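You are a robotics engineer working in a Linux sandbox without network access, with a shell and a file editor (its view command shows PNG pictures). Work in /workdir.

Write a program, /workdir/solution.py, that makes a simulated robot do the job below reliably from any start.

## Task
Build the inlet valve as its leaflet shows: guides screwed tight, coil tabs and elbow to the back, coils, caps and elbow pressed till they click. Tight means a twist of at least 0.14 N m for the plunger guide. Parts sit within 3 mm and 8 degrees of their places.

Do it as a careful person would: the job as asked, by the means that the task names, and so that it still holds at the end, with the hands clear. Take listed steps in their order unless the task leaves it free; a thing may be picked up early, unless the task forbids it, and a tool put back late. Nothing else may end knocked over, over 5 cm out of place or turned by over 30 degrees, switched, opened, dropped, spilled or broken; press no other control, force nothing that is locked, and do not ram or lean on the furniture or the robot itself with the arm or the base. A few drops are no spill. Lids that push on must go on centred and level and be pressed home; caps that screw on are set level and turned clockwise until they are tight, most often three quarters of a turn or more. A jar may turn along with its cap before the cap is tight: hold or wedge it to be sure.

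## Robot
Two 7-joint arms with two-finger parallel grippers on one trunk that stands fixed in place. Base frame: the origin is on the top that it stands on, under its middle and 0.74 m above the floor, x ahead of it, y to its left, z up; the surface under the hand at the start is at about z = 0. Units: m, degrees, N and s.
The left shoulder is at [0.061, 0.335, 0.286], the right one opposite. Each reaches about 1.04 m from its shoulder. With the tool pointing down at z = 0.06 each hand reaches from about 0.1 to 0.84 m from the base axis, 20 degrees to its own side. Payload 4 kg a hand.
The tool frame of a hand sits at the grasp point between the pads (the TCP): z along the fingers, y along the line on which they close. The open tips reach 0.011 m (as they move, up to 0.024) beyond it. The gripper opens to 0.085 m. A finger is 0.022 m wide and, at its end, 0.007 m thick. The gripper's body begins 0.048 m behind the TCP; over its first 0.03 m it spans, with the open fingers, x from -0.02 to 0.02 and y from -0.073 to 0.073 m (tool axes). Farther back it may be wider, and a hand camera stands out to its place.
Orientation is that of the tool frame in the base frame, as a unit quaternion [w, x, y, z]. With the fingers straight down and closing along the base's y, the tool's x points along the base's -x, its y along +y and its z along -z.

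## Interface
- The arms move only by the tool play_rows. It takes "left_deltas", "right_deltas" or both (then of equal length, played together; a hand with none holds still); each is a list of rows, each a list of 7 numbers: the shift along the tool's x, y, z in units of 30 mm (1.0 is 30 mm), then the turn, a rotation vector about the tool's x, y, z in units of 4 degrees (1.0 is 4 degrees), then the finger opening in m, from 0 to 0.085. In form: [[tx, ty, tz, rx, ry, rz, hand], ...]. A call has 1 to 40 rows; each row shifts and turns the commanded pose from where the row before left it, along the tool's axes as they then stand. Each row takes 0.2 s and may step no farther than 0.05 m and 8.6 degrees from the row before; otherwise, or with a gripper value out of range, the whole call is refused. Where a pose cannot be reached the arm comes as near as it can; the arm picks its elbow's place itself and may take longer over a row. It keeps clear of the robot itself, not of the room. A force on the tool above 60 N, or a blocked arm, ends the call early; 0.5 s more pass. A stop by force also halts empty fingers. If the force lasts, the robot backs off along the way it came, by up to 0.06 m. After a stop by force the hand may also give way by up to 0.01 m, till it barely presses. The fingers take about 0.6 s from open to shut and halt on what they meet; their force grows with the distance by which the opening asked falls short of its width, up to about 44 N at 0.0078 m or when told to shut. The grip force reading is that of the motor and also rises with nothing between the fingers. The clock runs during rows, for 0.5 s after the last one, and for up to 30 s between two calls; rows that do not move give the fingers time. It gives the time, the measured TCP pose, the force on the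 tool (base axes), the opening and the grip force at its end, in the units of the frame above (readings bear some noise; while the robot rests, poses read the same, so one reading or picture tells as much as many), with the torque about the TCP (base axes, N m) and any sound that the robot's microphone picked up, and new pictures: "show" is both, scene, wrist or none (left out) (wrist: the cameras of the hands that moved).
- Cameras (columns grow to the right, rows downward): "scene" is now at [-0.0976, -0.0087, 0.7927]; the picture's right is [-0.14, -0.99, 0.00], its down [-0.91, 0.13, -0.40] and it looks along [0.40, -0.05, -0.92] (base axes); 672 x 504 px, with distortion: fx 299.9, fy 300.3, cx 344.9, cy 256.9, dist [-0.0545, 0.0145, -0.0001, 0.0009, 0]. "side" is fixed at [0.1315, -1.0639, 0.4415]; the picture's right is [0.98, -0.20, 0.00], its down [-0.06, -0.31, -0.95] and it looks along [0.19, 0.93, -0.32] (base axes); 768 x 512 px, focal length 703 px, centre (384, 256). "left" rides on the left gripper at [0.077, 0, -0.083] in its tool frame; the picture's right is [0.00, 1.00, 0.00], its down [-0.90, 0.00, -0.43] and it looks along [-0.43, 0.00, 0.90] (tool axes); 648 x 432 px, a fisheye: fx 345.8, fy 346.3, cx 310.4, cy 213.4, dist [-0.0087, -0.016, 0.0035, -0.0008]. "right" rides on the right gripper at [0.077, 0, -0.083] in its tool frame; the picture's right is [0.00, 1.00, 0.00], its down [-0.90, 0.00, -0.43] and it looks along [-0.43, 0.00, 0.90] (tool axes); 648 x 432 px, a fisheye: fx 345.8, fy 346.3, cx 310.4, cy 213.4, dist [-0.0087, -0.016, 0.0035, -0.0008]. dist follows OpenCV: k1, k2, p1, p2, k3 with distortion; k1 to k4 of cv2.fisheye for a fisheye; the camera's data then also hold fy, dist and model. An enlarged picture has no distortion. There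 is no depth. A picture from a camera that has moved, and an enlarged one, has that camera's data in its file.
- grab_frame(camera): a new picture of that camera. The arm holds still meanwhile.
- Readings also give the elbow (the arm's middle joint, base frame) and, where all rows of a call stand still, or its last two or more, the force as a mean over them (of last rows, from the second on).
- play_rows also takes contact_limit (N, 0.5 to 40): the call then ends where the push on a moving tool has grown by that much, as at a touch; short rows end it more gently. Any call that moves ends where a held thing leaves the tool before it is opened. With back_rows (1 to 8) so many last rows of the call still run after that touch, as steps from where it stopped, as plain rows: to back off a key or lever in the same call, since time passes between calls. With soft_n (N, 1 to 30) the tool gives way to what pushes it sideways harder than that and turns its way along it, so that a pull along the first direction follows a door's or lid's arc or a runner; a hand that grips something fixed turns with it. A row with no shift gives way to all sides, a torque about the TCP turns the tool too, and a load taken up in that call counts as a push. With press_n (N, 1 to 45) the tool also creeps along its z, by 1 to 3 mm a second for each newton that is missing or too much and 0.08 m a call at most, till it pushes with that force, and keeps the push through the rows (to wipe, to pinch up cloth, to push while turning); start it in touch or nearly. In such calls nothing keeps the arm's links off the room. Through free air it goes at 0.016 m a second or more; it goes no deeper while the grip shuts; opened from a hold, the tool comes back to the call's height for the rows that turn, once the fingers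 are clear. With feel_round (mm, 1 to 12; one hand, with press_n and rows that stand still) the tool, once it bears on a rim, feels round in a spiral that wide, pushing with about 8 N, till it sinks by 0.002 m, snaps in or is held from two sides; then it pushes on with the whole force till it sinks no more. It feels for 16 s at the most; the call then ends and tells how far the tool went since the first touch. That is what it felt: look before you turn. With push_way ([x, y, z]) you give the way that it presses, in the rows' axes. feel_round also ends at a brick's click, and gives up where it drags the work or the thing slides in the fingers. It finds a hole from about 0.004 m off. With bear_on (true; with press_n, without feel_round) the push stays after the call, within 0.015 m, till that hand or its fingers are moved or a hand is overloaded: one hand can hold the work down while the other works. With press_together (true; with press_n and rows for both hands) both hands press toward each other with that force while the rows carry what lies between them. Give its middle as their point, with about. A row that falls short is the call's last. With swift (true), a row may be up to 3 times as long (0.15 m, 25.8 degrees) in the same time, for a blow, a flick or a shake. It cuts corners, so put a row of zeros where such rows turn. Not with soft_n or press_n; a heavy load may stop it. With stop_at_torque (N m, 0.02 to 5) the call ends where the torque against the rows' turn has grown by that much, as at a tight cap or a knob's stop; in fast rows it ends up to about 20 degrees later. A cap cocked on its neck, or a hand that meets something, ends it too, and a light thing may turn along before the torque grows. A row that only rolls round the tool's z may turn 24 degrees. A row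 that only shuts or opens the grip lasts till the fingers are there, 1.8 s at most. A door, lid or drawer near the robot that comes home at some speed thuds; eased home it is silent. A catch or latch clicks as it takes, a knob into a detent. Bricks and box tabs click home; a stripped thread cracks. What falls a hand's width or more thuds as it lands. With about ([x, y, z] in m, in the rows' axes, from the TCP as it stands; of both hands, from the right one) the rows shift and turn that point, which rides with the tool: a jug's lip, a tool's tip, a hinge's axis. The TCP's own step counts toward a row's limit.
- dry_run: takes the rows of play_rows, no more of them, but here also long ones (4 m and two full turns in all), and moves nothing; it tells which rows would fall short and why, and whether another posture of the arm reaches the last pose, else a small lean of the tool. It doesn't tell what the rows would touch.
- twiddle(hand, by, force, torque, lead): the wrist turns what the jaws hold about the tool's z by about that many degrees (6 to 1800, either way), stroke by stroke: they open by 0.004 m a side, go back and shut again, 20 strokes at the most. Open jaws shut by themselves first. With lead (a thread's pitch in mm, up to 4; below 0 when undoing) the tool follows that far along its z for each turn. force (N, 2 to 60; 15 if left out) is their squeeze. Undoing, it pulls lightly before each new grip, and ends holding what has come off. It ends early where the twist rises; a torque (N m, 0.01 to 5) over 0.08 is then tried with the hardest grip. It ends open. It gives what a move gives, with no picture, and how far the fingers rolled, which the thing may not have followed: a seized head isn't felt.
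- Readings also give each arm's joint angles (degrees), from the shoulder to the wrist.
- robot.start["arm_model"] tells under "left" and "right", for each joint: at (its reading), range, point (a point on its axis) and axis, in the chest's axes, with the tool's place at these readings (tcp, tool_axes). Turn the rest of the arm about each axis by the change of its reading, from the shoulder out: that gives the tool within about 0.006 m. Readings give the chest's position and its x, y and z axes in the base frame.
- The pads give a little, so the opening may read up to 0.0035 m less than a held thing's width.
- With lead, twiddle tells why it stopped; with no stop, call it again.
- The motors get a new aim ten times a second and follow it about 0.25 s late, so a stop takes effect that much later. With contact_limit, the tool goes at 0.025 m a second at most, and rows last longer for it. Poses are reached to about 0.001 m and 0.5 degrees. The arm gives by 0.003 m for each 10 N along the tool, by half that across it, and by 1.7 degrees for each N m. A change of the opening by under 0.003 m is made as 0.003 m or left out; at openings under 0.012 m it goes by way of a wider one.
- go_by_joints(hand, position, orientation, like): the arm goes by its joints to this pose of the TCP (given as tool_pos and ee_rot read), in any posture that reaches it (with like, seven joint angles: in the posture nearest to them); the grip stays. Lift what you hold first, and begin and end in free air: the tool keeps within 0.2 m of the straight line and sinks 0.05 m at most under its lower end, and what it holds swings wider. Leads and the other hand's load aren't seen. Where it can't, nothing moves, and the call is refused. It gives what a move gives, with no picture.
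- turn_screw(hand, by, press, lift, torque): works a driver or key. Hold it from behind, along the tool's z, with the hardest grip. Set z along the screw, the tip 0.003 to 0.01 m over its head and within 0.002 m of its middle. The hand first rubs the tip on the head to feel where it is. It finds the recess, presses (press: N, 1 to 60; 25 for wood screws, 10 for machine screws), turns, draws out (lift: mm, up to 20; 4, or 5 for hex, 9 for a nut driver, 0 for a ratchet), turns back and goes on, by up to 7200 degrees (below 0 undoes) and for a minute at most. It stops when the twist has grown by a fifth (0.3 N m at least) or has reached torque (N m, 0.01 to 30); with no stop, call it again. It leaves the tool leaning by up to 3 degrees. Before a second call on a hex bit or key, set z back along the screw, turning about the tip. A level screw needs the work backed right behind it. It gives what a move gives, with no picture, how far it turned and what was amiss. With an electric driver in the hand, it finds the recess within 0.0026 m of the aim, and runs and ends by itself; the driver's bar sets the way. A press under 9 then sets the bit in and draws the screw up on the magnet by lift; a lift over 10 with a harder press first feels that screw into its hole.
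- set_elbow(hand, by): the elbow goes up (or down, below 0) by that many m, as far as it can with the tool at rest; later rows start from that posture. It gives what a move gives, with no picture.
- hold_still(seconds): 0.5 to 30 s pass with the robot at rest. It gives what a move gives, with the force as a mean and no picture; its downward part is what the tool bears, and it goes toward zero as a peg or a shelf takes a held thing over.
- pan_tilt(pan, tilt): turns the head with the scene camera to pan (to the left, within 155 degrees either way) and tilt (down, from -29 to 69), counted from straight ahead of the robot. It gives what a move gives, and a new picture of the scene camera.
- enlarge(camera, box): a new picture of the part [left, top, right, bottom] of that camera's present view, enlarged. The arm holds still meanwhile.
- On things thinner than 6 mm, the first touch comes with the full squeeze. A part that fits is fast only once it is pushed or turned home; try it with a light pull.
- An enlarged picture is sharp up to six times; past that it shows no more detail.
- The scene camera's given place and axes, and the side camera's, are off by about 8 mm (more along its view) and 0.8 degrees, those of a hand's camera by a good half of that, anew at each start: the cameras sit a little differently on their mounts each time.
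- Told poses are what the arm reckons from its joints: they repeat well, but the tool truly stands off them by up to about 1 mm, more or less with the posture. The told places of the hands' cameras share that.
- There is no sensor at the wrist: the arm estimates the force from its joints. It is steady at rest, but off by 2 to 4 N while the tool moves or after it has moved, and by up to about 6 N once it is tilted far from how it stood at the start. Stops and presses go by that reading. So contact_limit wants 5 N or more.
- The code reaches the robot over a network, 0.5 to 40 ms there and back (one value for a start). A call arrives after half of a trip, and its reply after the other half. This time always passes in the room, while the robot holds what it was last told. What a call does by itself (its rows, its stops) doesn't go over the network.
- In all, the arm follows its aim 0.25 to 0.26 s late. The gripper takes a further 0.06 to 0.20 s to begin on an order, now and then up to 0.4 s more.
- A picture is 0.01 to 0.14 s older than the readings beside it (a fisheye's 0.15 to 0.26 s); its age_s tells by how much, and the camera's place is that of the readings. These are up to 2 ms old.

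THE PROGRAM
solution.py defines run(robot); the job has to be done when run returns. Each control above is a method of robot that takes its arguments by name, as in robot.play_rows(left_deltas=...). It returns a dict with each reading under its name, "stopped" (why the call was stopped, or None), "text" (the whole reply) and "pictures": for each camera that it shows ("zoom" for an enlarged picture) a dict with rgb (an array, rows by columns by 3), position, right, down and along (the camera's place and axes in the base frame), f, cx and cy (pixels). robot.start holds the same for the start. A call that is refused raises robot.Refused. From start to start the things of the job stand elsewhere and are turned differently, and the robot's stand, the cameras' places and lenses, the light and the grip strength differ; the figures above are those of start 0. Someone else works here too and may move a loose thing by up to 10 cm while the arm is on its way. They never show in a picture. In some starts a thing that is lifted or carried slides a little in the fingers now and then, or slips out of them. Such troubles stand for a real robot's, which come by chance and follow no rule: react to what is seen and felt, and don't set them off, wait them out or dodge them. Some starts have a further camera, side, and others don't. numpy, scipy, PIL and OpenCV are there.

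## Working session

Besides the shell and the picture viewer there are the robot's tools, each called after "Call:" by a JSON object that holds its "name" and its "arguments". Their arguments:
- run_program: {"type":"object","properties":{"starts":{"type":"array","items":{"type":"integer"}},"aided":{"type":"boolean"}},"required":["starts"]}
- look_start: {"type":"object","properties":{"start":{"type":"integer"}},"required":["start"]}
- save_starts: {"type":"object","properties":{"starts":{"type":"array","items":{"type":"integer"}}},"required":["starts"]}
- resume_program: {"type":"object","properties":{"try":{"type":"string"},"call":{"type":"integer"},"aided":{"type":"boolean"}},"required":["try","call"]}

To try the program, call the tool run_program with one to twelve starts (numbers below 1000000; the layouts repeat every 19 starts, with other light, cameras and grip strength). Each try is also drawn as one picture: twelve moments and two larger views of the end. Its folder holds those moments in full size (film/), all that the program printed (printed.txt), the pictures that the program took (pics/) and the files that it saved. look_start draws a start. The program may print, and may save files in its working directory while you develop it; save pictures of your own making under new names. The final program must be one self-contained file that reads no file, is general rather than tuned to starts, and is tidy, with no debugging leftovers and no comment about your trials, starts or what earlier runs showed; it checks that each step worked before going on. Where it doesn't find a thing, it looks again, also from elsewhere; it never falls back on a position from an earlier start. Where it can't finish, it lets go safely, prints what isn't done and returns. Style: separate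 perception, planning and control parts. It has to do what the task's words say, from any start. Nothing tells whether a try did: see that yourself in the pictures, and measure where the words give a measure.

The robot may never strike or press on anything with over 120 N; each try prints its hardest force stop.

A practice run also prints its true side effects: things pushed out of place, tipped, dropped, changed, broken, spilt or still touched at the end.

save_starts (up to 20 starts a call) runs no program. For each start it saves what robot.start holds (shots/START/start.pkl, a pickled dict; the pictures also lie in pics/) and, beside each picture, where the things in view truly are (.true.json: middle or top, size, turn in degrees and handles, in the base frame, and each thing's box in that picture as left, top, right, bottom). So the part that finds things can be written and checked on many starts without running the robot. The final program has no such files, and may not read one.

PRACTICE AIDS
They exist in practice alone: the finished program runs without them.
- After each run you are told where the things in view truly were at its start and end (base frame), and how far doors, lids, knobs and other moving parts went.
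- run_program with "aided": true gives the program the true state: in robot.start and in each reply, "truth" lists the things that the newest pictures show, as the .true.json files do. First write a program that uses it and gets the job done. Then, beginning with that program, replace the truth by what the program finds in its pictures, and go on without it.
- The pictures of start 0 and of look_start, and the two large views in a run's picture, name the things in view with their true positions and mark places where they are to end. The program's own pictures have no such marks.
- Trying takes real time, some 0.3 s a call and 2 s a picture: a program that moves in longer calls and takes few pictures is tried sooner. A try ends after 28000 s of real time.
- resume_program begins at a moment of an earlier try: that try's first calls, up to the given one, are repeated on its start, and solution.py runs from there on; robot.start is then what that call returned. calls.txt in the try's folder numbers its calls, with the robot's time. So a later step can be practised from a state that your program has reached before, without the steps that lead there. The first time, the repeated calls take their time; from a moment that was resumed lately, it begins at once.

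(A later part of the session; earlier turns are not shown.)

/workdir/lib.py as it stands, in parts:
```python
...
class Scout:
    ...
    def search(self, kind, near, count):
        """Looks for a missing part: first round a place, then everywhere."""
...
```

View /workdir/pics/a.png

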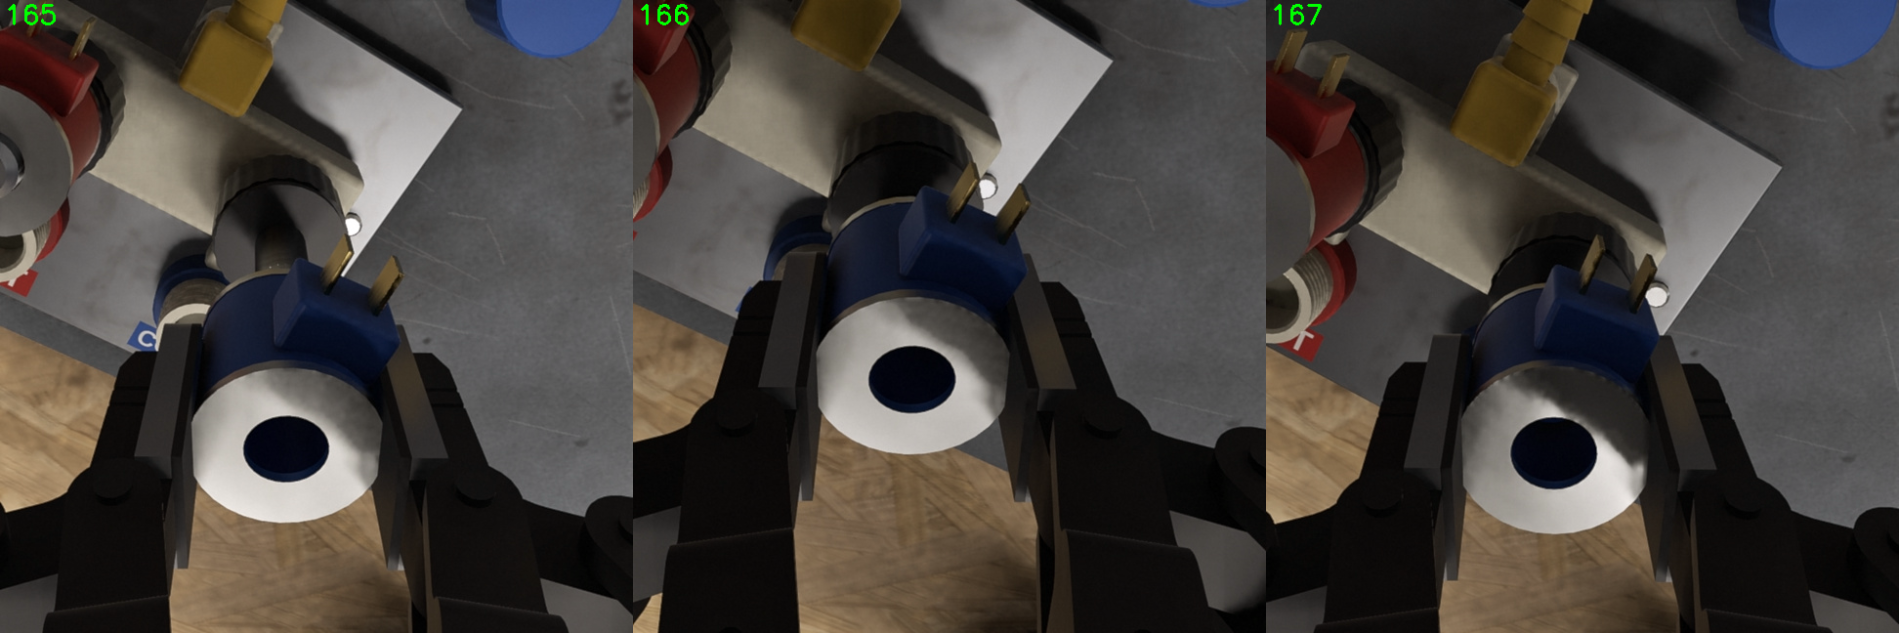

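```bash
cd /workdir && python3 - <<'E'
import glob,re
for f in sorted(glob.glob('runs/03[3-6]_*/log.txt')):
    L=open(f).read().split('\n'); cur=None; out=[]
    for i,l in enumerate(L):
        m=re.search(r'=== DO (.*) attempt',l)
        if m: cur=m.group(1)
        if cur and 'coil' in cur and 'engaged' in l:
            # previous lower
            lo=[x for x in L[max(0,i-7):i] if ' lower ' in x]
            fr=[x for x in L[max(0,i-7):i] if 'feel_round' in x]
            z=re.search(r'lower \[(.*)\]',lo[-1]).group(1).split()[:3] if lo else None
            out.append('%s lo%s %s %s'%(cur[:3],z,'FR' if fr else '',re.sub(r'\s+',' ',l.split('engaged')[1])))
    print(f[5:17],' | '.join(out))
E
grep -n "COIL\|coil" src/b_catalogue.py src/b_world.py | head -40
```

```text
033_start100 red lo['0.3', '0.2', '-2.2']   True [0.6 1. ] [ 0.4 -0.2] | blu lo['-0.1', '0.8', '-2.']   True [0.5 1. ] [ 0.2 -0. ]
033_start112 red lo['-0.', '-0.3', '-34.5'] FR  True [0.2 1.2] [0.7 0.1] | blu lo['0.6', '-0.1', '-21.2'] FR  True [0.4 1. ] [ 0.5 -0.3]
033_start113 red lo['-0.5', '-0.8', '-3.2']   True [0.5 2. ] [0.3 0.3] | blu lo['-0.1', '-0.5', '-2.']   True [0.3 1.3] [0.1 0.4]
033_start117 red lo['0.2', '-0.', '-1.4']   True [0.4 0.7] [0.2 0.4] | blu lo['-0.', '-0.5', '-34.2'] FR  True [0.7 1.5] [ 0.5 -0.2]
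033_start121 red lo['0.6', '0.1', '-2.8']   True [0.6 1.6] [ 0.7 -1. ] | blu lo['1.7', '-0.5', '-22.4'] FR  True [0.6 2. ] [0.9 0.3]
033_start122 red lo['0.1', '-0.3', '-2.1']   True [0.4 0.9] [ 0.2 -0.4] | blu lo['0.4', '-0.3', '-21.1'] FR  False [ 0.3 18.4] [1. 0.5] | blu lo['-0.', '-0.2', '-1.6']   True [0.4 0.6] [0.4 0.4]
033_start125 red lo['0.1', '0.1', '-2.6']   True [0.1 1.8] [0.3 0.2] | blu lo['0.7', '-0.1', '-21.1'] FR  True [0.9 0.6] [ 0.3 -0.7]
033_start126 red lo['0.2', '-0.3', '-2.']   True [0.5 1.2] [0.3 0.7] | blu lo['0.4', '-0.8', '-2.5']   True [0.5 1.6] [0.3 0.1]
034_start119 red lo['0.7', '-0.', '-21.'] FR  True [0.6 0.6] [0.5 0.1] | blu lo['-0.4', '-0.3', '-1.3']   True [0.1 0.2] [0.4 0.3]
034_start127 red lo['0.8', '-0.6', '-21.7'] FR  True [0.8 1. ] [ 0.5 -0.9] | blu lo['-0.', '-0.5', '-2.6']   True [0.4 1.4] [ 0.5 -0.2]
034_start128 red lo['-0.4', '-0.8', '-2.1']   True [0.6 0.9] [0.1 0.2] | blu lo['0.4', '-0.7', '-2.']   True [0.1 0.5] [0.3 0.1]
034_start129 
034_start130 red lo['0.4', '-0.4', '-21.1'] FR  True [0.7 1.1] [0.3 0.1] | blu lo['0.2', '-0.1', '-21.7'] FR  True [0.5 1.7] [0.3 0.3]
034_start131 red lo['-0.7', '-0.3', '-1.2']   True [0.4 0.1] [ 0.5 -0.1] | blu lo['-0.1', '0.5', '-2.4']   True [0.4 1.3] [ 0.1 -0.3]
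034_start133 red lo['0.5', '0.3', '-1.9']   True [0.5 1.5] [ 0.4 -0.1] | blu lo['-0.6', '-0.2', '-1.8']   True [0.7 0.8] [ 0.1 -0.6]
034_start138 red lo['0.7', '-0.3', '-21.5'] FR  True [0.3 1.1] [0.3 0. ] | blu lo['0.', '0.2', '-2.8']   True [0.2 1.7] [ 0.2 -0.3]
035_start148 red lo['0.2', '0.3', '-3.2']   True [0.2 1.2] [ 0.9 -0. ] | blu lo['-0.2', '0.2', '-21.8'] FR  True [0.3 1.4] [0.3 0.2]
035_start150 red lo['-0.1', '-0.5', '-1.9']   True [0.7 1.3] [ 0.2 -0.2] | blu lo['0.9', '0.2', '-35.2'] FR  True [0.8 1.1] [0.7 0.5]
035_start153 red lo['0.1', '-0.1', '-4.6']   True [0.6 3.8] [0.7 0.2] | blu lo['0.', '-0.1', '-21.7'] FR  True [0.6 0.8] [0.7 0.4]
035_start154 red lo['0.', '0.1', '-2.6']   True [1. 1.3] [ 0.7 -0.5] | blu lo['0.4', '-0.2', '-2.3']   True [0.6 1.8] [0.2 0.1]
035_start156 red lo['0.4', '0.4', '-2.1']   True [0.3 1.4] [ 0. -0.6] | blu lo['0.3', '0.3', '-2.3']   True [0.3 1.2] [0.5 0.1]
035_start161 red lo['-0.2', '0.4', '-1.8']   True [0.6 0.8] [ 0.4 -0.8] | blu lo['-0.9', '0.3', '-1.6']   True [0.6 0.7] [0.1 0.4]
035_start162 red lo['0.2', '0.2', '-2.2']   True [0.1 1.2] [ 0.2 -0.5] | blu lo['0.2', '0.3', '-21.1'] FR  True [0.9 0.6] [ 0.3 -0.2]
035_start167 red lo['-0.7', '0.4', '-0.5']   True [ 0.7 -0.4] [ 0.2 -0.1] | blu lo['0.1', '0.2', '-2.1']   True [0.2 1.1] [ 0.3 -0.1]
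036_start304 red lo['0.3', '0.3', '-1.7']   True [0. 0.9] [ 0.4 -0. ] | blu lo['-0.1', '0.2', '-22.'] FR  False [ 0.4 20.7] [0.3 0.3]
036_start305 red lo['-0.1', '-0.7', '-33.'] FR  True [0.5 0.6] [0.7 0.4] | blu lo['-0.', '0.1', '-35.5'] FR  True [0.1 1.5] [0.4 0.3]
036_start308 red lo['0.4', '0.1', '-21.2'] FR  False [ 0.5 20.4] [ 1.3 -0.6] | red lo['-0.4', '0.3', '-1.7']   True [0.4 0.7] [ 0.3 -0.6] | blu lo['-0.', '0.', '-1.3']   True [0.6 0.2] [ 0.4 -0.5]
036_start313 red lo['0.1', '-0.1', '-2.3']   True [0.4 1.3] [ 0.5 -0.2] | blu lo['0.5', '0.4', '-1.9']   True [0.1 1. ] [0.6 0.7]
036_start314 red lo['0.7', '0.2', '-2.2']   True [0.2 1.4] [ 0.2 -0. ] | blu lo['-0.1', '0.3', '-3.']   True [0.3 1.4] [0.1 0.2]
036_start315 red lo['-0.2', '0.', '-1.6']   True [0.4 0.4] [0.4 0.2] | blu lo['-0.4', '-0.3', '-21.4'] FR  True [0.8 0.7] [0.3 0.4]
036_start319 red lo['-0.', '-0.1', '-2.']   True [0.7 1. ] [ 0.5 -0.4] | blu lo['-0.', '-0.2', '-2.2']   True [0.7 1.6] [ 0.6 -0.5]
036_start321 red lo['0.6', '0.5', '-2.7']   True [0.4 1.5] [0.1 0.2] | blu lo['0.3', '0.2', '-21.6'] FR  True [0.2 1. ] [0.5 0.1]
src/b_catalogue.py:51:def coil_kind(colour):
src/b_catalogue.py:59:    return Kind(f"{colour} coil", model, colour, rests, holds, False, 32 * MM, press_opening=18 * MM,
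src/b_catalogue.py:103:COILS = {colour: coil_kind(colour) for colour in ("red", "blue")}
src/b_catalogue.py:105:LOOSE_KINDS = [ELBOW, *COILS.values(), *CAPS.values(), SCREEN, GUIDE, DIAPHRAGM, PLUNGER]
src/b_catalogue.py:190:            *pair(COILS, "seat", SEAT_X, 59.2, (37, 37, 6), 0, "click"),
```

```bash
cd /workdir && cat src/b_catalogue.py src/b_world.py
```

```text
# ======================================================================================
# Catalogue: the shapes of the parts, the valve, the board and the hand (sizes in mm)
# ======================================================================================

@dataclasses.dataclass(eq=False)
class Hold:
    """Where the pads may pinch a part: between them lie the contact points, in its own frame."""

    width: float
    contacts: np.ndarray
    closing: tuple              # the line on which they close; None for any across the z axis
    cost: float


def along_axis(width, low, high, cost=0):
    return Hold(width * MM, np.outer(spaced(low, high, 1.0), UP) * MM, None, cost)


def across_faces(width, middle, radius, closing, cost=0):
    ring = [(radius * np.cos(a), radius * np.sin(a), 0) for a in spaced(0, 2 * np.pi, 0.5)]
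    return Hold(width * MM, (carry(turn_onto(UP, closing), np.array(ring)) + middle) * MM, closing, cost)


@dataclasses.dataclass(eq=False)
class Kind:
    """A sort of thing. Its own z axis points up when it sits in the valve."""

    name: str
    model: Model
    colour: str                 # the paint that gives it away in a picture
    rests: tuple = ((0, 0),)    # how it may lie, handiest first: (tilt about y, after a spin about z)
    holds: tuple = ()
    round: bool = True          # whether a spin about z leaves it as it was
    height: float = 0.0
    delicate: bool = False
    reversible: bool = False    # whether its two ends are alike
    righting: float = 0.0       # the tilt from which it falls back upright by itself
    press_opening: float = 0.0  # the opening at which both finger tips bear on its top
    side_width: float = 0.0     # how wide it is along y, if it has to face a certain way
    unsteady: float = 0.0       # what it costs to stand it up on the board
    least_share: float = 0.0    # how much of it has to show to tell it from a shadow
    smooth: bool = False        # whether its bare flank is needed to tell it from print

    @property
    def flip(self):
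        return shift(z=self.height) @ turn("y", 180)


def coil_kind(colour):
    pins = [Block((23, y - 0.4, 16.4), (32, y + 0.4, 22.6)) for y in (-4.5, 4.5)]
    body = Turned("steel", (8.3, 0), (16, 0), (16, 2), colour, (15.7, 2.01), "steel", (15.7, 30), (16, 30.01),
                  (16, 32), "shade", (6.9, 32), "steel", (6.9, 1.4))
    model = Model([body, Block((12, -8.8, 12), (23.3, 8.8, 27.1), colour, 0.7), *pins])
    rests = ((0, 0), (90, 180), (90, -120), (90, 120), *itertools.product((90, 45, 135), (-75, 75)), (45, 0),
             (45, 180), (180, 0))
    holds = along_axis(32, 0, 32), across_faces(32, (0, 0, 16), 9.5, (0, 0, 1), 1)
    return Kind(f"{colour} coil", model, colour, rests, holds, False, 32 * MM, press_opening=18 * MM,
                side_width=32 * MM)


def cap_kind(colour):
    model = Model([Turned(colour, (13.7, 0), (16.25, 0), (16.25, 32), (15.4, 33), (0, 33), (0, 31), (13.7, 31))])
    rests = ((0, 0), (90, 0), (25, 0), (155, 0), (180, 0))
    return Kind(f"{colour} cap", model, colour, rests, (along_axis(32.5, 0, 32),), height=33 * MM)


def elbow_kind():
    barbs = [corner for z in (14.95, 20.7, 26.45) for corner in ((5.4, z), (6.3, z + 0.01))]
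    model = Model([Block((-9, -9, 12), (9, 9, 34), "yellow", 2.7),
                   Turned("yellow", (0, 0), (4.7, 0), (6, 1.3), (6, 13), (0, 13)),
                   Placed(Turned("yellow", (0, 8), (5.4, 8), *barbs, (5.4, 32.2), (0, 32.2)),
                          shift(z=25 * MM) @ turn("y", 90))])
    holds = (across_faces(41.2, (11.6, 0, 25), 4, (1, 0, 0)), across_faces(18, (0, 0, 27), 4, (0, 1, 0), 1),
             across_faces(34, (0, 0, 17), 3.5, (0, 0, 1), 2))
    rests = ((90, 90), (90, -90), (90, 180), (180, 0), (35, 0))
    return Kind("elbow", model, "yellow", rests, holds, False, 34 * MM, side_width=18 * MM)


ELBOW = elbow_kind()
DIAPHRAGM = Kind(
    "diaphragm",
    Model([Turned("black", (0, 0), (10.05, 0), (10.85, 0.8), (10.85, 3), "white", (6.9, 3), (6.9, 15), (5.3, 15),
                  "shade", (4.2, 13.9), (4.2, 7), (0, 7))], MM),
    "black", ((0, 0), (108, 0), (25, 0), (47, 0), (75, 0), (180, 0)),
    (along_axis(13.8, 4, 15), along_axis(21.7, 0, 3, 7)), height=15 * MM, delicate=True, righting=35, least_share=0.3)
PLUNGER = Kind(
    "plunger", Model([Turned("steel", (0, 0), (3, 0), (4, 1), (4, 29), (3, 30), (0, 30))], MM),
    "steel", ((0, 0), (90, 0)), (along_axis(8, 1, 29),), height=30 * MM, reversible=True, unsteady=4, smooth=True)
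GUIDE = Kind(
    "guide",
    Model([Turned("black", (15.1, 0), (17.4, 0), (17.4, 18.7), (16.8, 18.71), (16.8, 21.2), "steel", (6.55, 21.2),
                  (6.55, 56.2), (4.75, 58), "black", (0, 58), (0, 19), (15.1, 19))]),
    "black", ((0, 0), (106, 0), (25, 0), (85, 0), (126, 0)),
    (along_axis(13.1, 23, 56), along_axis(35.4, 0, 19, 1)), height=58 * MM)
SCREEN = Kind(
    "screen",
    Model([Turned("green", (0, 0), (7.8, 0), (9, 1.2), (9, 6), (12.3, 6), (12.3, 8.6), "steel", (7.5, 8.6),
                  (7.4, 18), (5.1, 20), (0, 20))], MM),
    "green", ((0, 0), (60, 0), (118, 0), (30, 0), (180, 0)), (along_axis(15, 9.5, 18), along_axis(24.6, 6, 8.6, 7)),
    height=20 * MM, delicate=True, righting=20)
COILS = {colour: coil_kind(colour) for colour in ("red", "blue")}
CAPS = {colour: cap_kind(colour) for colour in ("red", "blue")}
LOOSE_KINDS = [ELBOW, *COILS.values(), *CAPS.values(), SCREEN, GUIDE, DIAPHRAGM, PLUNGER]

# The valve's frame: on the board under its middle, x to the back, y to the hot side.
SIDES = {"red": 34, "blue": -34}
SEAT_X, INLET_X, OUTLET_X = 16, -32, 48
PLATE_HALF, PLATE_TOP = np.array([65, 71]) * MM, 14 * MM
THREAD_PITCH = 1.5 * MM
TIGHT = 0.14                    # N m


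def valve_kind():
    def at(x, y, *outline):
        return Placed(Turned(*outline), shift(x * MM, y * MM))

    def socket(foot, top, outer, inner, floor, chamfer):
        return ("white", (0, foot), (outer, foot), (outer, top), (inner + chamfer, top), "shade",
                (inner, top - chamfer), (inner, floor), (0, floor))

    solids = [Block((-3, -54, 14), (35, 54, 33), "white", 2.5), Block((33, -11, 14), (60, 11, 23), "white", 1.5),
              at(OUTLET_X, 0, *socket(22, 37, 10.55, 6.15, 23, 1.2))]
    for colour, y in SIDES.items():
        solids += [at(SEAT_X, y, *socket(32, 46, 14.1, 11.4, 40.4, 1)),
                   at(INLET_X, y, *socket(23, 41, 13.25, 9.25, 27, 1)),
                   at(INLET_X, y, colour, (0, 14), (16.45, 14), (16.45, 24), (0, 24)),
                   at(SEAT_X, np.sign(y) * 62, (0, 14), (3.8, 14), (3.8, 15.2), (3, 16), (0, 16)),
                   Block((-18, y - 7.8, 14), (-1, y + 7.8, 23.8), "white", 1.5),
                   Block((-62.3, y - 15, 14), (-51.5, y + 15, 14.3), colour)]
    return Kind("valve", Model(solids, 2 * MM, Block((-65, -71, 0), (65, 71, 14))), "red", round=False)


VALVE = valve_kind()

# The board's frame: on the table under its middle. It has two rails and three ring holders.
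# The leaflet stands behind it, before the wall.
BOARD_TOP, RAIL_WIDTH = 11 * MM, 12 * MM
BOARD_HALF = np.array([160, 370]) * MM
BOARD = Model([Block((-160, 358, 0), (160, 370, 33)), Block((-160, -370, 0), (160, -358, 33))], 4 * MM,
              Block((-160, -370, 0), (160, 370, 11)))
HOLDERS = [(Kind("holder", Model([Turned((bore, 0), (bore + 4, 0), (bore + 4, height), (bore, height))], MM), "plain"),
            shift(x * MM, y * MM, BOARD_TOP))
           for bore, height, x, y in ((6.8, 14, 20, 140), (4.7, 8, -50, 185), (4.7, 8, -115, -125))]
ROOM = Model([Block((168, -900, 0), (600, 900, 120)), Block((215, -900, 0), (600, 900, 280)),
              Block((370, -900, 0), (600, 900, 900)), Block((-500, 690, 0), (600, 900, 900))], 0.1,
             Block((-500, -900, -200), (600, 900, 0)))

# What each arm has to keep off, in the base frame: the head's pole, both arms' feet, the other arm at rest.
OUTWARD = {"left": 1, "right": -1}
FEET = Model([Block((-50, -50, -20), (85, 50, 60), rounding=10), Block((-50, -40, 0), (40, 40, 900), rounding=30),
              *(Block((12, y - 48, -50), (108, y + 48, 340), rounding=47) for y in (-330, 330))], 0.05)
ROBOT = {side: Model([*FEET.solids, Block((-60, -50, 0), (50, 50, 900), rounding=40),
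                      Block((0, -sign * 270, -50), (120, -sign * 390, 360), rounding=59),
                      Block((-8, -sign * 262, 200), (133, -sign * 408, 780), rounding=68),
                      Block((240, -sign * 360, 445), (460, -sign * 580, 900), rounding=70)], 0.05)
         for side, sign in OUTWARD.items()}


@dataclasses.dataclass(eq=False)
class Step:
    """One part of the leaflet: where the part ends in the valve, and how it gets there."""

    kind: Kind
    where: str
    home: np.ndarray
    clear: float                # how far above its home it is free of all that it goes over or into
    entry: float                # how far above its home the close fit begins
    proud: float                # how far above its home it may stay when it is only set in
    lean: float                 # how far the hand may lean from upright to set it in
    fastening: str              # None, "click" or "screw"

    def __str__(self):
        return f"{self.kind.name} ({self.where})"


def leaflet():
    def step(kind, where, place, heights, lean, fastening=None):
        return Step(kind, where, shifts(np.array(place) * MM), *np.array(heights) * MM, lean, fastening)

    def pair(kinds, where, x, z, *rest):
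        return [step(kinds[colour] if isinstance(kinds, dict) else kinds, f"{colour} {where}", (x, y, z), *rest)
                for colour, y in SIDES.items()]

    return [step(ELBOW, "outlet", (OUTLET_X, 0, 25), (12, 12, 7), 65, "click"),
            *pair(DIAPHRAGM, "seat", SEAT_X, 40.4, (6, 6, 1.5), 85),
            *pair(PLUNGER, "seat", SEAT_X, 47.4, (8, 8, 1.5), 70),
            *pair(GUIDE, "seat", SEAT_X, 37.8, (40, 21, 6.5), 0, "screw"),
            *pair(COILS, "seat", SEAT_X, 59.2, (37, 37, 6), 0, "click"),
            *pair(SCREEN, "inlet", INLET_X, 34.3, (7, 7, 1.5), 85),
            *pair(CAPS, "inlet", INLET_X, 24.2, (30, 19, 7), 0, "click")]


LEAFLET = leaflet()


def covered(step, fitted):
    """Whether the part of a later step sits over that of this one."""
    return any(other.where == step.where for other in LEAFLET[LEAFLET.index(step) + 1:] if other in fitted)


@functools.lru_cache(maxsize=None)
def valve_with(steps):
    """The valve with the parts of these steps at home in it."""
    bare = [solid for solid in VALVE.model.solids if solid is not VALVE.model.floor]
    parts = [Placed(solid, step.home) for step in steps for solid in step.kind.model.solids]
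    return dataclasses.replace(VALVE, model=Model(bare + parts, VALVE.model.step, VALVE.model.floor))


# The hand, in its tool frame.
PAD_HALF_WIDTH = 11 * MM
FULL_OPENING = 85 * MM
ARM_GIVE = 0.3 * MM             # for each newton along the tool
TOOL_DOWN = frame(np.diag([-1.0, 1.0, -1.0]))
CAMERA_ON_TOOL = frame(np.array([[0, -0.9026, -0.4305], [1, 0, 0], [0, -0.4305, 0.9026]]), (0.077, 0, -0.083))


def tip_reach(opening):
    """How far the finger tips lie beyond the tool's point."""
    return np.interp(opening / MM, (0, 14, 24, 36, 45, 56, 85), (23.6, 24, 23.6, 22.5, 21.5, 19.5, 11)) * MM


@functools.lru_cache(maxsize=None)
def hand_shape(opening_mm):
    """The fingers as a model, and points all over the hand and the wrist."""
    gap, tip = opening_mm / 2, tip_reach(opening_mm * MM) / MM
    fingers = [(Block((-x, side * inner, low), (x, side * outer, high)), step) for side in (-1, 1)
               for x, inner, outer, low, high, step in (
                   (11, gap, gap + 7, tip - 6, tip, 3), (11, gap, gap + 13, tip - 38, tip - 6, 5),
                   (19, max(gap - 8, 1), gap + 28, tip - 58, tip - 38, 8))]
    reach = max(gap + 28, 64)
    body = [(Block((-20, -reach, -85), (20, reach, tip - 58)), 13), (Block((-55, -18, -118), (-20, 18, -82)), 15),
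            (Block((62, -15, -115), (98, 15, -81)), 12), (Block((35, -47, -163), (80, 47, -140)), 24),
            (Block((-38, -38, -220), (38, 38, -85)), 26), (Block((-48, -48, -355), (48, 48, -220)), 34)]
    points = np.vstack([block.lattice(step * MM) for block, step in fingers + body])
    return Model([block for block, _ in fingers]), points


# ======================================================================================
# World model: where things are thought to be
# ======================================================================================

class Setback(Exception):
    """Something did not go as planned, so things have to be looked at anew."""


@dataclasses.dataclass(eq=False)
class Thing:
    kind: Kind
    pose: np.ndarray
    support: float = 0.0        # the share of its edges that the pictures bore out
    score: float = 0.0          # all that spoke for it, as an area
    share: float = 0.0          # that as a share of all that could have

    @property
    def merit(self):
        return self.score * self.support * (1.2 if self.tilt < 1 else 1.0)

    @property
    def credible(self):
        return self.support > 0.25 and self.share > 0.15

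    @property
    def borne_out(self):
        """For a thing that was fitted to several views at once. Chance marks seldom look like a standing one."""
        if self.tilt < 1:
            return self.support > 0.29 and self.support + self.share > 0.45 and self.share > self.kind.least_share / 2
        return self.support > 0.35 and self.support + self.share > 0.58 and self.share > self.kind.least_share

    @property
    def sure(self):
        return self.support > 0.5 and self.share > 0.33

    def clashes(self, other):
        """Whether the two would take up the same room."""
        if np.linalg.norm(self.middle - other.middle) > self.radius + other.radius:
            return False
        small, large = sorted((self, other), key=lambda thing: thing.radius)
        points, normals, _ = small.kind.model.skin(2 * MM)
        layers = carry(inverse(large.pose) @ small.pose, np.stack([points, points - 1.2 * MM * unit(normals)]))
        return (np.mean(large.kind.model.distance(layers).min(0) < -0.5 * MM) > 0.08
                or np.linalg.norm(self.middle - other.middle) < small.radius / 2)

    @property
    def body(self):
        return self.kind.model, self.pose

    @property
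    def middle(self):
        return carry(self.pose, self.kind.model.bounds[0])

    @property
    def radius(self):
        return self.kind.model.bounds[1]

    @property
    def tilt(self):
        return angle_between(self.pose[:3, 2], UP)


@dataclasses.dataclass(eq=False)
class Bench:
    """What is known of the board, the valve and the loose things round it."""

    board: np.ndarray
    valve: Thing = None
    loose: list = dataclasses.field(default_factory=list)
    shunned: list = dataclasses.field(default_factory=list)     # spots where a part could not be put down

    @property
    def fixed(self):
        return [Thing(kind, self.board @ place) for kind, place in HOLDERS] + [self.valve] * (self.valve is not None)

    @property
    def things(self):
        return self.loose + self.fixed

    def without(self, *things):
        return dataclasses.replace(self, loose=[thing for thing in self.loose if thing not in things])

    def neighbours(self, thing):
        """The other loose things with the rough gap to each, the nearest first."""
        return sorted(((np.linalg.norm(other.middle - thing.middle) - other.radius - thing.radius, other)
                       for other in self.without(thing).loose), key=lambda pair: pair[0])

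    def ground(self, points):
        """The height of the table, the board or the valve's plate under each point, edges aside."""
        height = np.zeros(points.shape[:-1])
        levels = [(self.board, BOARD_HALF, BOARD_TOP)]
        if self.valve:
            levels.append((self.valve.pose, PLATE_HALF, PLATE_TOP))
        for pose, half, top in levels:
            over = np.all(np.abs(carry(inverse(pose), points)[..., :2]) <= half - 2.5 * MM, axis=-1)
            height[over] = pose[2, 3] + top
        return height

    def gap_under(self, kind, pose):
        points = carry(pose, np.vstack([kind.model.skin(2 * MM)[0], *kind.model.lattices]))
        return np.min(points[:, 2] - self.ground(points))

    @property
    def fixtures(self):
        return [(BOARD, self.board), (ROOM, self.board)]

    def obstacles(self, side):
        return [*self.fixtures, (ROBOT[side], np.eye(4)), *(thing.body for thing in self.things)]

    def blinds(self, target, size):
        """The things that are near enough to hide a target, other than the target itself."""
        return [thing.body for thing in self.things
                if size / 4 < np.linalg.norm(thing.middle - target) < size + thing.radius + 50 * MM]
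```

```bash
cd /workdir && cat src/h_scouting.py
```

```text
# ======================================================================================
# Control, part 2: looking round
# ======================================================================================

class Scout:
    """Takes the hand cameras where they are needed, and keeps the bench up to date."""

    def __init__(self, robot):
        readings = dict(robot.start)
        self.robot = robot
        self.arms = [Arm(robot, side, readings) for side in OUTWARD]
        self.dice = Dice()
        self.bench = None
        self.fitted = ()        # the steps whose parts are in the valve
        self.doubted = []       # those of them that the latest views did not bear out

    def use(self, arm):
        """Parks the other arm."""
        for other in self.arms:
            if other is not arm:
                other.park(self.bench)
        return arm

    def look(self, target, distance, slant, radius, earlier=(), arms=None):
        """A view of a ball round the target, from another side than the earlier views."""
        eyes = [view.eye for view in earlier]
        options = [(arm, *vantage(arm, self.bench, target, distance, slant, eyes, self.dice))
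                   for arm in arms or self.arms]
        arm, pose, cost = min(options, key=lambda option: option[2] + option[0].parked)
        if not np.isfinite(cost):
            raise Setback("no camera can be brought to look there")
        self.use(arm).travel(self.bench, pose)
        return arm.picture(self.bench, target, radius)

    def look_round(self, target, distance, slants, radius, arms=None):
        views = []
        for slant in slants:
            views.append(self.look(target, distance, slant, radius, views, arms))
        return views

    def get_bearings(self):
        """Finds the board, the valve and the loose things, and calibrates both hand cameras on the way."""
        for arm in self.arms:
            arm.parked = arm.hop(arm.resting_angles())
        self.bench, views = Bench(self.seek_board()), []
        for arm in self.arms:
            if self.bench.valve is None:
                self.seek_valve([arm])
            valve_views = self.look_round(self.bench.valve.middle, 0.24, (15, 35, 35), 0.085, [arm])
            calibration = calibrate(valve_views, self.bench.valve)
            if calibration is None:
                raise Setback(f"the {arm.side} camera could not be calibrated")
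            arm.mounting, self.bench.valve = calibration
            views += self.sweep(0, [OUTWARD[arm.side]], [arm])
        board = find_board(views, 4 * MM) if views else None
        if board is None:
            raise Setback("the hand cameras do not show the board")
        self.bench.board = refine_board(board, views)
        self.take_stock(views)
        for count in (1, 2):
            if any(self.wanting(kind) > 0 for kind in LOOSE_KINDS):
                self.take_stock(self.sweep(count))

    def seek_board(self):
        picture = self.robot.start["pictures"]["scene"]
        for pan, tilt in ((0, 66), (-20, 60), (20, 60), (0, 50)):
            board = find_board([View(picture)], 5 * MM)
            if board is not None:
                return board
            picture = self.arms[0].call("pan_tilt", pan=pan, tilt=tilt)["pictures"]["scene"]
        raise Setback("the board is not to be seen")

    def seek_valve(self, arms=None):
        for x, y in itertools.product((-0.04, 0.04), (0, 0.18, -0.18)):
            target = carry(self.bench.board, np.array([x, y, 0.03]))
            valve = find_valve(self.look(target, 0.33, 15, 0.17, arms=arms), valve_with(self.fitted), target, 0.12)
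            if valve:
                self.bench.valve = on_board(valve)
                return
        raise Setback("the valve is not to be seen")

    def sweep(self, count, sides=(1, -1), arms=None):
        """Views that cover the board and the table before it; each count looks from other places."""
        xs, ys = ((-0.16, 0.04), (0.285, 0.095)) if count == 0 else ((-0.22, -0.08, 0.07), (0.4, 0.24, 0.08))
        views = []
        for side in sides:
            for row, y in enumerate(ys[::side]):
                for x in xs[::(-1) ** row]:
                    target = carry(self.bench.board, np.array([x, side * y, 0.015]))
                    with contextlib.suppress(Setback):
                        views.append(self.look(target, 0.34 if count == 0 else 0.28, (15, 35, 10)[count % 3],
                                               0.15 if count == 0 else 0.12, arms=arms))
        return views

    def wanting(self, kind):
        """How many more of a kind the leaflet needs than are known."""
        needed = sum(step.kind is kind and step not in self.fitted for step in LEAFLET)
        return needed - sum(thing.kind is kind for thing in self.bench.loose)

    def note(self, things):
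        """Puts things on the bench in place of any that were thought to be there."""
        for thing in sorted(things, key=lambda thing: -thing.merit):
            replaced = [other for other in self.bench.loose if other.clashes(thing)]
            if thing.sure or all(other.kind is thing.kind or other.merit < thing.merit for other in replaced):
                self.bench.loose = self.bench.without(*replaced).loose + [thing]

    def take_stock(self, views):
        """Notes what is plain in the views, and looks closely at what might be a missing part."""
        seen = best_of([thing for view in views for thing in glimpse(view, self.bench)])
        self.note([thing for thing in seen if thing.sure])
        hints = sorted((thing for thing in seen if not thing.sure), key=lambda thing: -thing.support * thing.share)
        for hint in hints:
            if any(self.wanting(kind) > 0 for kind in LOOSE_KINDS if kind.colour == hint.kind.colour):
                if not any(hint.clashes(thing) for thing in self.bench.loose):
                    with contextlib.suppress(Setback):
                        self.inspect(hint)

    def inspect(self, doubted):
        """Looks closely at the place of a thing, which has to show up anew, and returns what is there."""
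        views, bench = self.look_round(doubted.middle, 0.2, (25, 35), 0.07), self.bench.without(doubted)
        exposed = [thing for thing in bench.loose if all(
            share_shown(view.behind(*self.bench.blinds(thing.middle, thing.radius)), thing) > 0.9 for view in views)]
        found = study(views, bench, [doubted, *exposed])
        self.bench = bench.without(*(thing for thing in exposed if not any(map(thing.clashes, found))))
        self.note(best_of(thing for thing in found if thing.borne_out))
        return [thing for thing in found if thing in self.bench.loose]

    def search(self, kind, near, count):
        """Looks for a missing part: first round a place, then everywhere."""
        if near is not None:
            self.take_stock(self.look_round(np.array([*near[:2], 0.02]), 0.3, (15, 30), 0.15))
        if not any(thing.kind is kind for thing in self.bench.loose):
            views = self.sweep(count)
            if count > 1:
                self.bench.loose = [thing for thing in self.bench.loose
                                    if thing.sure and thing.kind.colour != kind.colour]
            self.take_stock(views)

    def track_valve(self, *views):
        """Notes where the valve is; returns the views, shifted so that they agree on that."""
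        found = [follow_valve(self.bench.valve, view) for view in views]
        if not all(found) or apart(found[0].pose, found[-1].pose)[0] > 4 * MM:
            raise Setback("the valve is not where it was")
        pose = between(found[0].pose, found[-1].pose, 0.5)
        self.bench.valve = dataclasses.replace(found[0], pose=pose)
        return [view.moved(pose @ inverse(valve.pose)) for view, valve in zip(views, found)]

    def view_valve(self, target):
        """Two views of a spot on the valve (in its frame), which is sought anew if it has moved."""
        with contextlib.suppress(Setback):
            return self.track_valve(*self.look_round(carry(self.bench.valve.pose, target), 0.2, (30, 35), 0.08))
        self.seek_valve()
        return self.track_valve(*self.look_round(carry(self.bench.valve.pose, target), 0.22, (20, 30), 0.09))

    def review(self, step):
        """How the part of a step sits in the valve, or None if it is not there. Other parts may come into doubt."""
        views = self.view_valve(step.home[:3, 3] * (1, 0.6, 1) + step.kind.height / 2 * UP)
        valve, others = self.bench.valve, self.others(step)
        part = seated_part(step, valve, others, views)
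        self.set_fitted([*others, step] if part else others)
        self.doubted = [other for other in others if not other.fastening and not covered(other, self.fitted)
                        and seems_gone(other, valve, self.others(other), views)]
        return part and Misfit.of(step, valve, part.pose)

    def set_fitted(self, steps):
        self.fitted = tuple(step for step in LEAFLET if step in steps)
        self.bench.valve.kind = valve_with(self.fitted)

    def others(self, step):
        return tuple(other for other in self.fitted if other is not step)

    def heard_click(self):
        return any("snap" in sound or "click" in sound for arm in self.arms for sound in arm.sounds)

    def forget_sounds(self):
        for arm in self.arms:
            arm.sounds.clear()
```

```bash
cd /workdir && cat src/d_finding.py; grep -n "class Misfit" -B2 -A75 src/d_studying.py
```

```text
# ======================================================================================
# Perception, part 2: the board, the valve, and how the hand cameras sit on their mounts
# ======================================================================================

def find_board(views, cell):
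    """The rough pose of the board, a grey rectangle within reach and with wood round it, or None."""
    xs, ys = np.arange(-0.1, 0.8, cell), np.arange(-0.8, 0.8, cell)
    floor = np.stack(np.broadcast_arrays(xs[:, None], ys, BOARD_TOP), -1)
    total, count = np.zeros((2, len(xs), len(ys)), np.float32)
    for view in views:
        tones = np.log(view.rgb.astype(np.float32) + 10)
        pixels = view.project(floor).astype(np.float32)
        seen = view.within(pixels)
        total += seen * cv2.remap(cv2.GaussianBlur(tones[..., 0] - tones[..., 2], (0, 0), 1.5), pixels, None,
                                  cv2.INTER_LINEAR)
        count += seen
    warmth = total / np.maximum(count, 1)
    wood = np.where(count > 0, ramp(warmth, *np.percentile(warmth[count > 0], (35, 75))), 0.3).astype(np.float32)
    grey_half = BOARD_HALF[::-1] - (RAIL_WIDTH, 0)
    inner, outer = (2 * np.rint((grey_half + rim) / cell).astype(int) + 1 for rim in (0, 40 * MM))
    best, best_score = None, 0.3
    for yaw in range(-12, 13):
        grid = carry(turn("z", yaw), floor)
        turned = cv2.remap(wood, np.float32((grid[..., 1::-1] - (ys[0], xs[0])) / cell), None, cv2.INTER_LINEAR)
        inside, whole = (cv2.boxFilter(turned, -1, tuple(size), normalize=False) for size in (inner, outer))
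        score = (whole - inside) / (outer.prod() - inner.prod()) - 2 * inside / inner.prod()
        score[np.any(np.abs(floor[..., :2] - (0.35, 0)) > (0.2, 0.35), axis=-1)] = 0
        where = np.unravel_index(score.argmax(), score.shape)
        if score[where] > best_score:
            best, best_score = shift(*grid[where][:2]) @ turn("z", yaw), score[where]
    return best


def slid(pose, unknowns):
    """A pose moved along its own x and y and turned about its own z."""
    return pose @ small_move(np.array([unknowns[0], unknowns[1], 0, 0, 0, unknowns[2]]))


def refine_board(board, views):
    """The board fitted to the views. A rail's two edges look alike, so the fit is begun from either side too."""
    places = [np.eye(4), *(place for _, place in HOLDERS)]
    subjects = [(view, model) for view in views for model in (BOARD, *(kind.model for kind, _ in HOLDERS))]
    cameras = np.array([inverse(view.pose) for view in views])

    def poses_for(unknowns):
        return (cameras[:, None] @ slid(board, unknowns) @ places).reshape(-1, 4, 4)

    fits = [fit_edges(subjects, poses_for, (10 * MM, 10 * MM, 0.05), np.array([8, 5, 3, 1.5]) * MM, (0, y, 0))
            for y in (0, -RAIL_WIDTH, RAIL_WIDTH)]
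    return slid(board, max(fits, key=lambda fit: fit[1].sum())[0])


# How far a fit may shift (x, y, z) and turn (about x, y, z) a thing.
SLIDING = (4 * MM, 4 * MM, 0.05 * MM, 1e-3, 1e-3, 0.3)
TUMBLING = (4 * MM, 4 * MM, 2 * MM, 0.2, 0.2, 0.2)
ASTRAY = (10 * MM, 10 * MM, 10 * MM, 0.03, 0.03, 0.1)
LEVEL = (4 * MM, 4 * MM, 1 * MM, 1e-3, 1e-3, 0.05)
PINCHED = (2 * MM, 0.8 * MM, 0.2 * MM, 0.006, 0.03, 0.01)
SEATED = (0.3 * MM, 0.3 * MM, 2 * MM, 0.05, 0.05, 0.1)


def fit_thing(thing, views, reaches, loose, axes=None):
    """A thing fitted to the edges in the views; it shifts along and turns about these axes, else the base's."""
    pivot = frame(None if axes is None else axes[:3, :3], thing.middle)
    cameras, own = [inverse(view.pose) @ pivot for view in views], inverse(pivot) @ thing.pose
    unknowns, support = fit_edges([(view, thing.kind.model) for view in views],
                                  lambda u: cameras @ small_move(u) @ own, loose, np.array(reaches) * MM)
    return Thing(thing.kind, pivot @ small_move(unknowns) @ own, support.mean())


def find_valve(view, kind, near, reach):
    """The valve as one view shows it within reach of a place, though its camera is not calibrated; or None."""
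    clues, (points, normals, paints) = Clues(view), kind.model.skin(7 * MM)
    chosen = (normals[:, 2] > 0) & np.isin(paints, list(PAINTS))
    layers = np.array([list(PAINTS).index(paint) for paint in paints[chosen]]) * clues.maps[0].size
    worth = normals[chosen, 2] * np.where(paints[chosen] == "white", 0.2, 1.0)
    offsets = spaced(-reach, reach, 5 * MM)
    poses = shifts([(near[0] + x, near[1] + y, BOARD_TOP) for x in offsets for y in offsets])
    poses = np.vstack([poses @ turn("z", yaw) for yaw in range(-24, 25, 6)])
    shown = np.maximum(clues.maps, 0)
    scores = np.concatenate([shown.take(layers + clues.places(view.project(carry(some, points[chosen]))),
                                        mode="clip") @ worth for some in np.array_split(poses, 60)])
    for _ in range(4):
        best = poses[scores.argmax()]
        found = fit_thing(Thing(kind, best), [view], (9, 6, 4, 4, 2.5, 1.5), ASTRAY)
        if found.support > 0.4 and found.tilt < 5:
            return found
        scores[np.linalg.norm(poses[:, :3, 3] - best[:3, 3], axis=1) < 8 * MM] = -np.inf
    return None


def on_board(valve):
    return dataclasses.replace(valve, pose=shift(*valve.pose[:2, 3], BOARD_TOP) @ turn("z", heading(valve.pose)))


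def calibrate(views, valve):
    """How a hand camera sits on its mount, from several views of the valve; and the valve. None if they disagree."""
    seen = [find_valve(view, VALVE, valve.pose[:3, 3], 45 * MM) for view in views]
    if not all(seen):
        return None
    marks = VALVE.model.floor.lattice(1.0)
    loose = np.array([10 * MM, 10 * MM, 0.05, 4 * MM, 4 * MM, 8 * MM, 0.01, 0.01, 0.01])

    def poses_for(u):
        return [inverse(view.mounted(small_move(u[3:]))) @ slid(valve.pose, u) for view in views]

    def errors(u):
        return np.concatenate([(view.pixels(carry(pose, marks)) - view.project(carry(found.pose, marks))).ravel() / 6
                               for view, pose, found in zip(views, poses_for(u), seen)] + [u / loose])

    start = least_squares(errors, np.zeros(len(loose)), x_scale=loose).x
    unknowns, support = fit_edges([(view, VALVE.model) for view in views], poses_for, loose,
                                  np.array([4, 2.5, 1.5, 1.5, 1, 1]) * MM, start)
    if support.mean() < 0.42 or support.min() < 0.18:
        return None
    return small_move(unknowns[3:]), Thing(VALVE, slid(valve.pose, unknowns), support.min())
101-
102-@dataclasses.dataclass
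103:class Misfit:
104-    """How a part is off its home."""
105-
106-    across: float
107-    height: float
108-    tilt: float
109-    turned: float
110-
111-    @classmethod
112-    def of(cls, step, valve, pose):
113-        error = inverse(valve.pose @ step.home) @ pose
114-        if step.kind.reversible and error[2, 2] < 0:
115-            error = error @ step.kind.flip
116-        return cls(np.hypot(error[0, 3], error[1, 3]), error[2, 3], angle_between(error[:3, 2], UP),
117-                   0.0 if step.kind.round else heading(error))
118-
119-    @classmethod
120-    def glimpsed(cls, step, valve, pose, eye):
121-        """The same from one view, in which the part may be a little farther off than it seems."""
122-        sight = unit(carry(pose, step.kind.model.bounds[0]) - eye)
123-        misfits = {depth: cls.of(step, valve, shifts(depth * sight) @ pose) for depth in np.arange(7) * MM}
124-        return misfits[min(misfits, key=lambda depth: misfits[depth].across + 0.45 * depth)]
125-
126-    def engaged(self, step):
127-        """Whether the part is in its place as far as a light push brings it."""
128-        return self.across < 4 * MM and self.height < step.proud + 1.5 * MM and self.tilt < 7
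129-
130-    @property
131-    def at_home(self):
132-        return self.across < 2 * MM and abs(self.height) < 2 * MM and self.tilt < 6 and abs(self.turned) < 5
133-
134-
135-def presence(part, rest, view):
136-    """How much a view speaks for a part: its edges should show, and those of the rest behind it should not."""
137-    part = fit_thing(part, [view.behind(rest)], (1.5, 1), SEATED)
138-    behind, own = Sighting(view, rest[0], inverse(view.pose) @ rest[1], 1 * MM), inverse(part.pose)
139-    hidden = part.kind.model.hides(carry(own @ rest[1], behind.points), carry(own, view.eye))
140-    shown = behind.match(np.zeros(len(hidden)), 0.25 * MM)[1]
141-    return part.support - shown[hidden].sum() / max(behind.lengths[hidden].sum(), 3.0)
142-
143-
144-def seated_part(step, valve, others, views):
145-    """The part of a step as the views show it in the valve, among the parts of the other steps; or None."""
146-    rest, seat = (valve_with(others).model, valve.pose), valve.pose @ step.home
147-    partial, all_clues = [view.behind(rest) for view in views], [] if step.kind.round else list(map(Clues, views))
148-
149-    def best(starts):
150-        part = max((fit_thing(start, partial, (2.5, 1.5, 1), SEATED) for start in starts), key=lambda fit: fit.support)
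151-        part.share = np.mean([presence(part, rest, view) for view in views])
152-        return part
153-
154-    part = best(start for height in np.arange(0, step.proud + 3 * MM, 3.5 * MM)
155-                for start in likely_headings(Thing(step.kind, raised(seat, height)), all_clues))
156-    if part.share < 0.3 and not step.fastening:
157-        askew = best(Thing(step.kind, raised(seat, tilt / 6 * MM) @ turn("z", way) @ turn("y", tilt))
158-                     for way in range(0, 360, 45) for tilt in (12, 22))
159-        if askew.share > max(part.share + 0.1, 0.25):
160-            return askew
161-    return part if part.share > 0.15 else None
162-
163-
164-def seems_gone(step, valve, others, views):
165-    """Whether views that should show the part of a step in the valve fail to."""
166-    part, rest = Thing(step.kind, valve.pose @ step.home), (valve_with(others).model, valve.pose)
167-    return any(presence(part, rest, view) < 0.1 for view in views if share_shown(view.behind(rest), part) > 0.25)
```

```bash
cd /workdir && python3 - <<'E'
import glob,re,collections
cnt=collections.Counter(); fr=collections.Counter()
for f in sorted(glob.glob('runs/02[5-9]_*/log.txt')+glob.glob('runs/03[0-6]_*/log.txt')):
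    L=open(f).read().split('\n'); cur=None
    for i,l in enumerate(L):
        m=re.search(r'=== DO (.*) attempt',l)
        if m: cur=m.group(1)
        if cur and ' engaged ' in l:
            k=cur.split(' (')[0].split()[-1]; cnt[k]+=1
            lo=[x for x in L[max(0,i-7):i] if ' lower ' in x]
            F=[x for x in L[max(0,i-7):i] if 'feel_round' in x]
            z=re.search(r'lower \[(.*)\]',lo[-1]).group(1).split()[:3] if lo else None
            if F: fr[k,round(float(z[2])/3)*3]+=1
            if 'False' in l:
                nxt=[x for x in L[i+1:i+4] if 'SETBACK' in x]
                print(f[5:17],cur,z,'FR' if F else '',re.sub(r'\s+',' ',l.split('engaged')[1]),nxt[0][22:70] if nxt else '')
print(cnt); print(sorted(fr.items()))
E
```

```text
033_start122 blue coil (blue seat) ['0.4', '-0.3', '-21.1'] FR  False [ 0.3 18.4] [1. 0.5] 
034_start138 plunger (red seat) ['-0.4', '-0.4', '-0.9']   False [1.3 3.7] [0.2 0. ] 
036_start304 blue coil (blue seat) ['-0.1', '0.2', '-22.'] FR  False [ 0.4 20.7] [0.3 0.3] K the valve is not where it was call 872
036_start308 red coil (red seat) ['0.4', '0.1', '-21.2'] FR  False [ 0.5 20.4] [ 1.3 -0.6] K the valve is not where it was call 652
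Counter({'diaphragm': 94, 'plunger': 94, 'guide': 90, 'coil': 88, 'screen': 84, 'cap': 84, 'elbow': 47})
[(('cap', -18), 2), (('cap', -15), 11), (('coil', -36), 5), (('coil', -33), 3), (('coil', -21), 20), (('coil', -6), 1), (('diaphragm', -6), 16), (('diaphragm', -3), 15), (('elbow', -12), 1), (('elbow', -9), 26), (('elbow', -6), 14), (('elbow', -3), 1), (('guide', -12), 2), (('guide', -9), 14), (('plunger', -12), 1), (('plunger', -9), 1), (('plunger', -6), 1), (('plunger', -3), 1), (('screen', -9), 1), (('screen', -6), 13), (('screen', -3), 26)]
```

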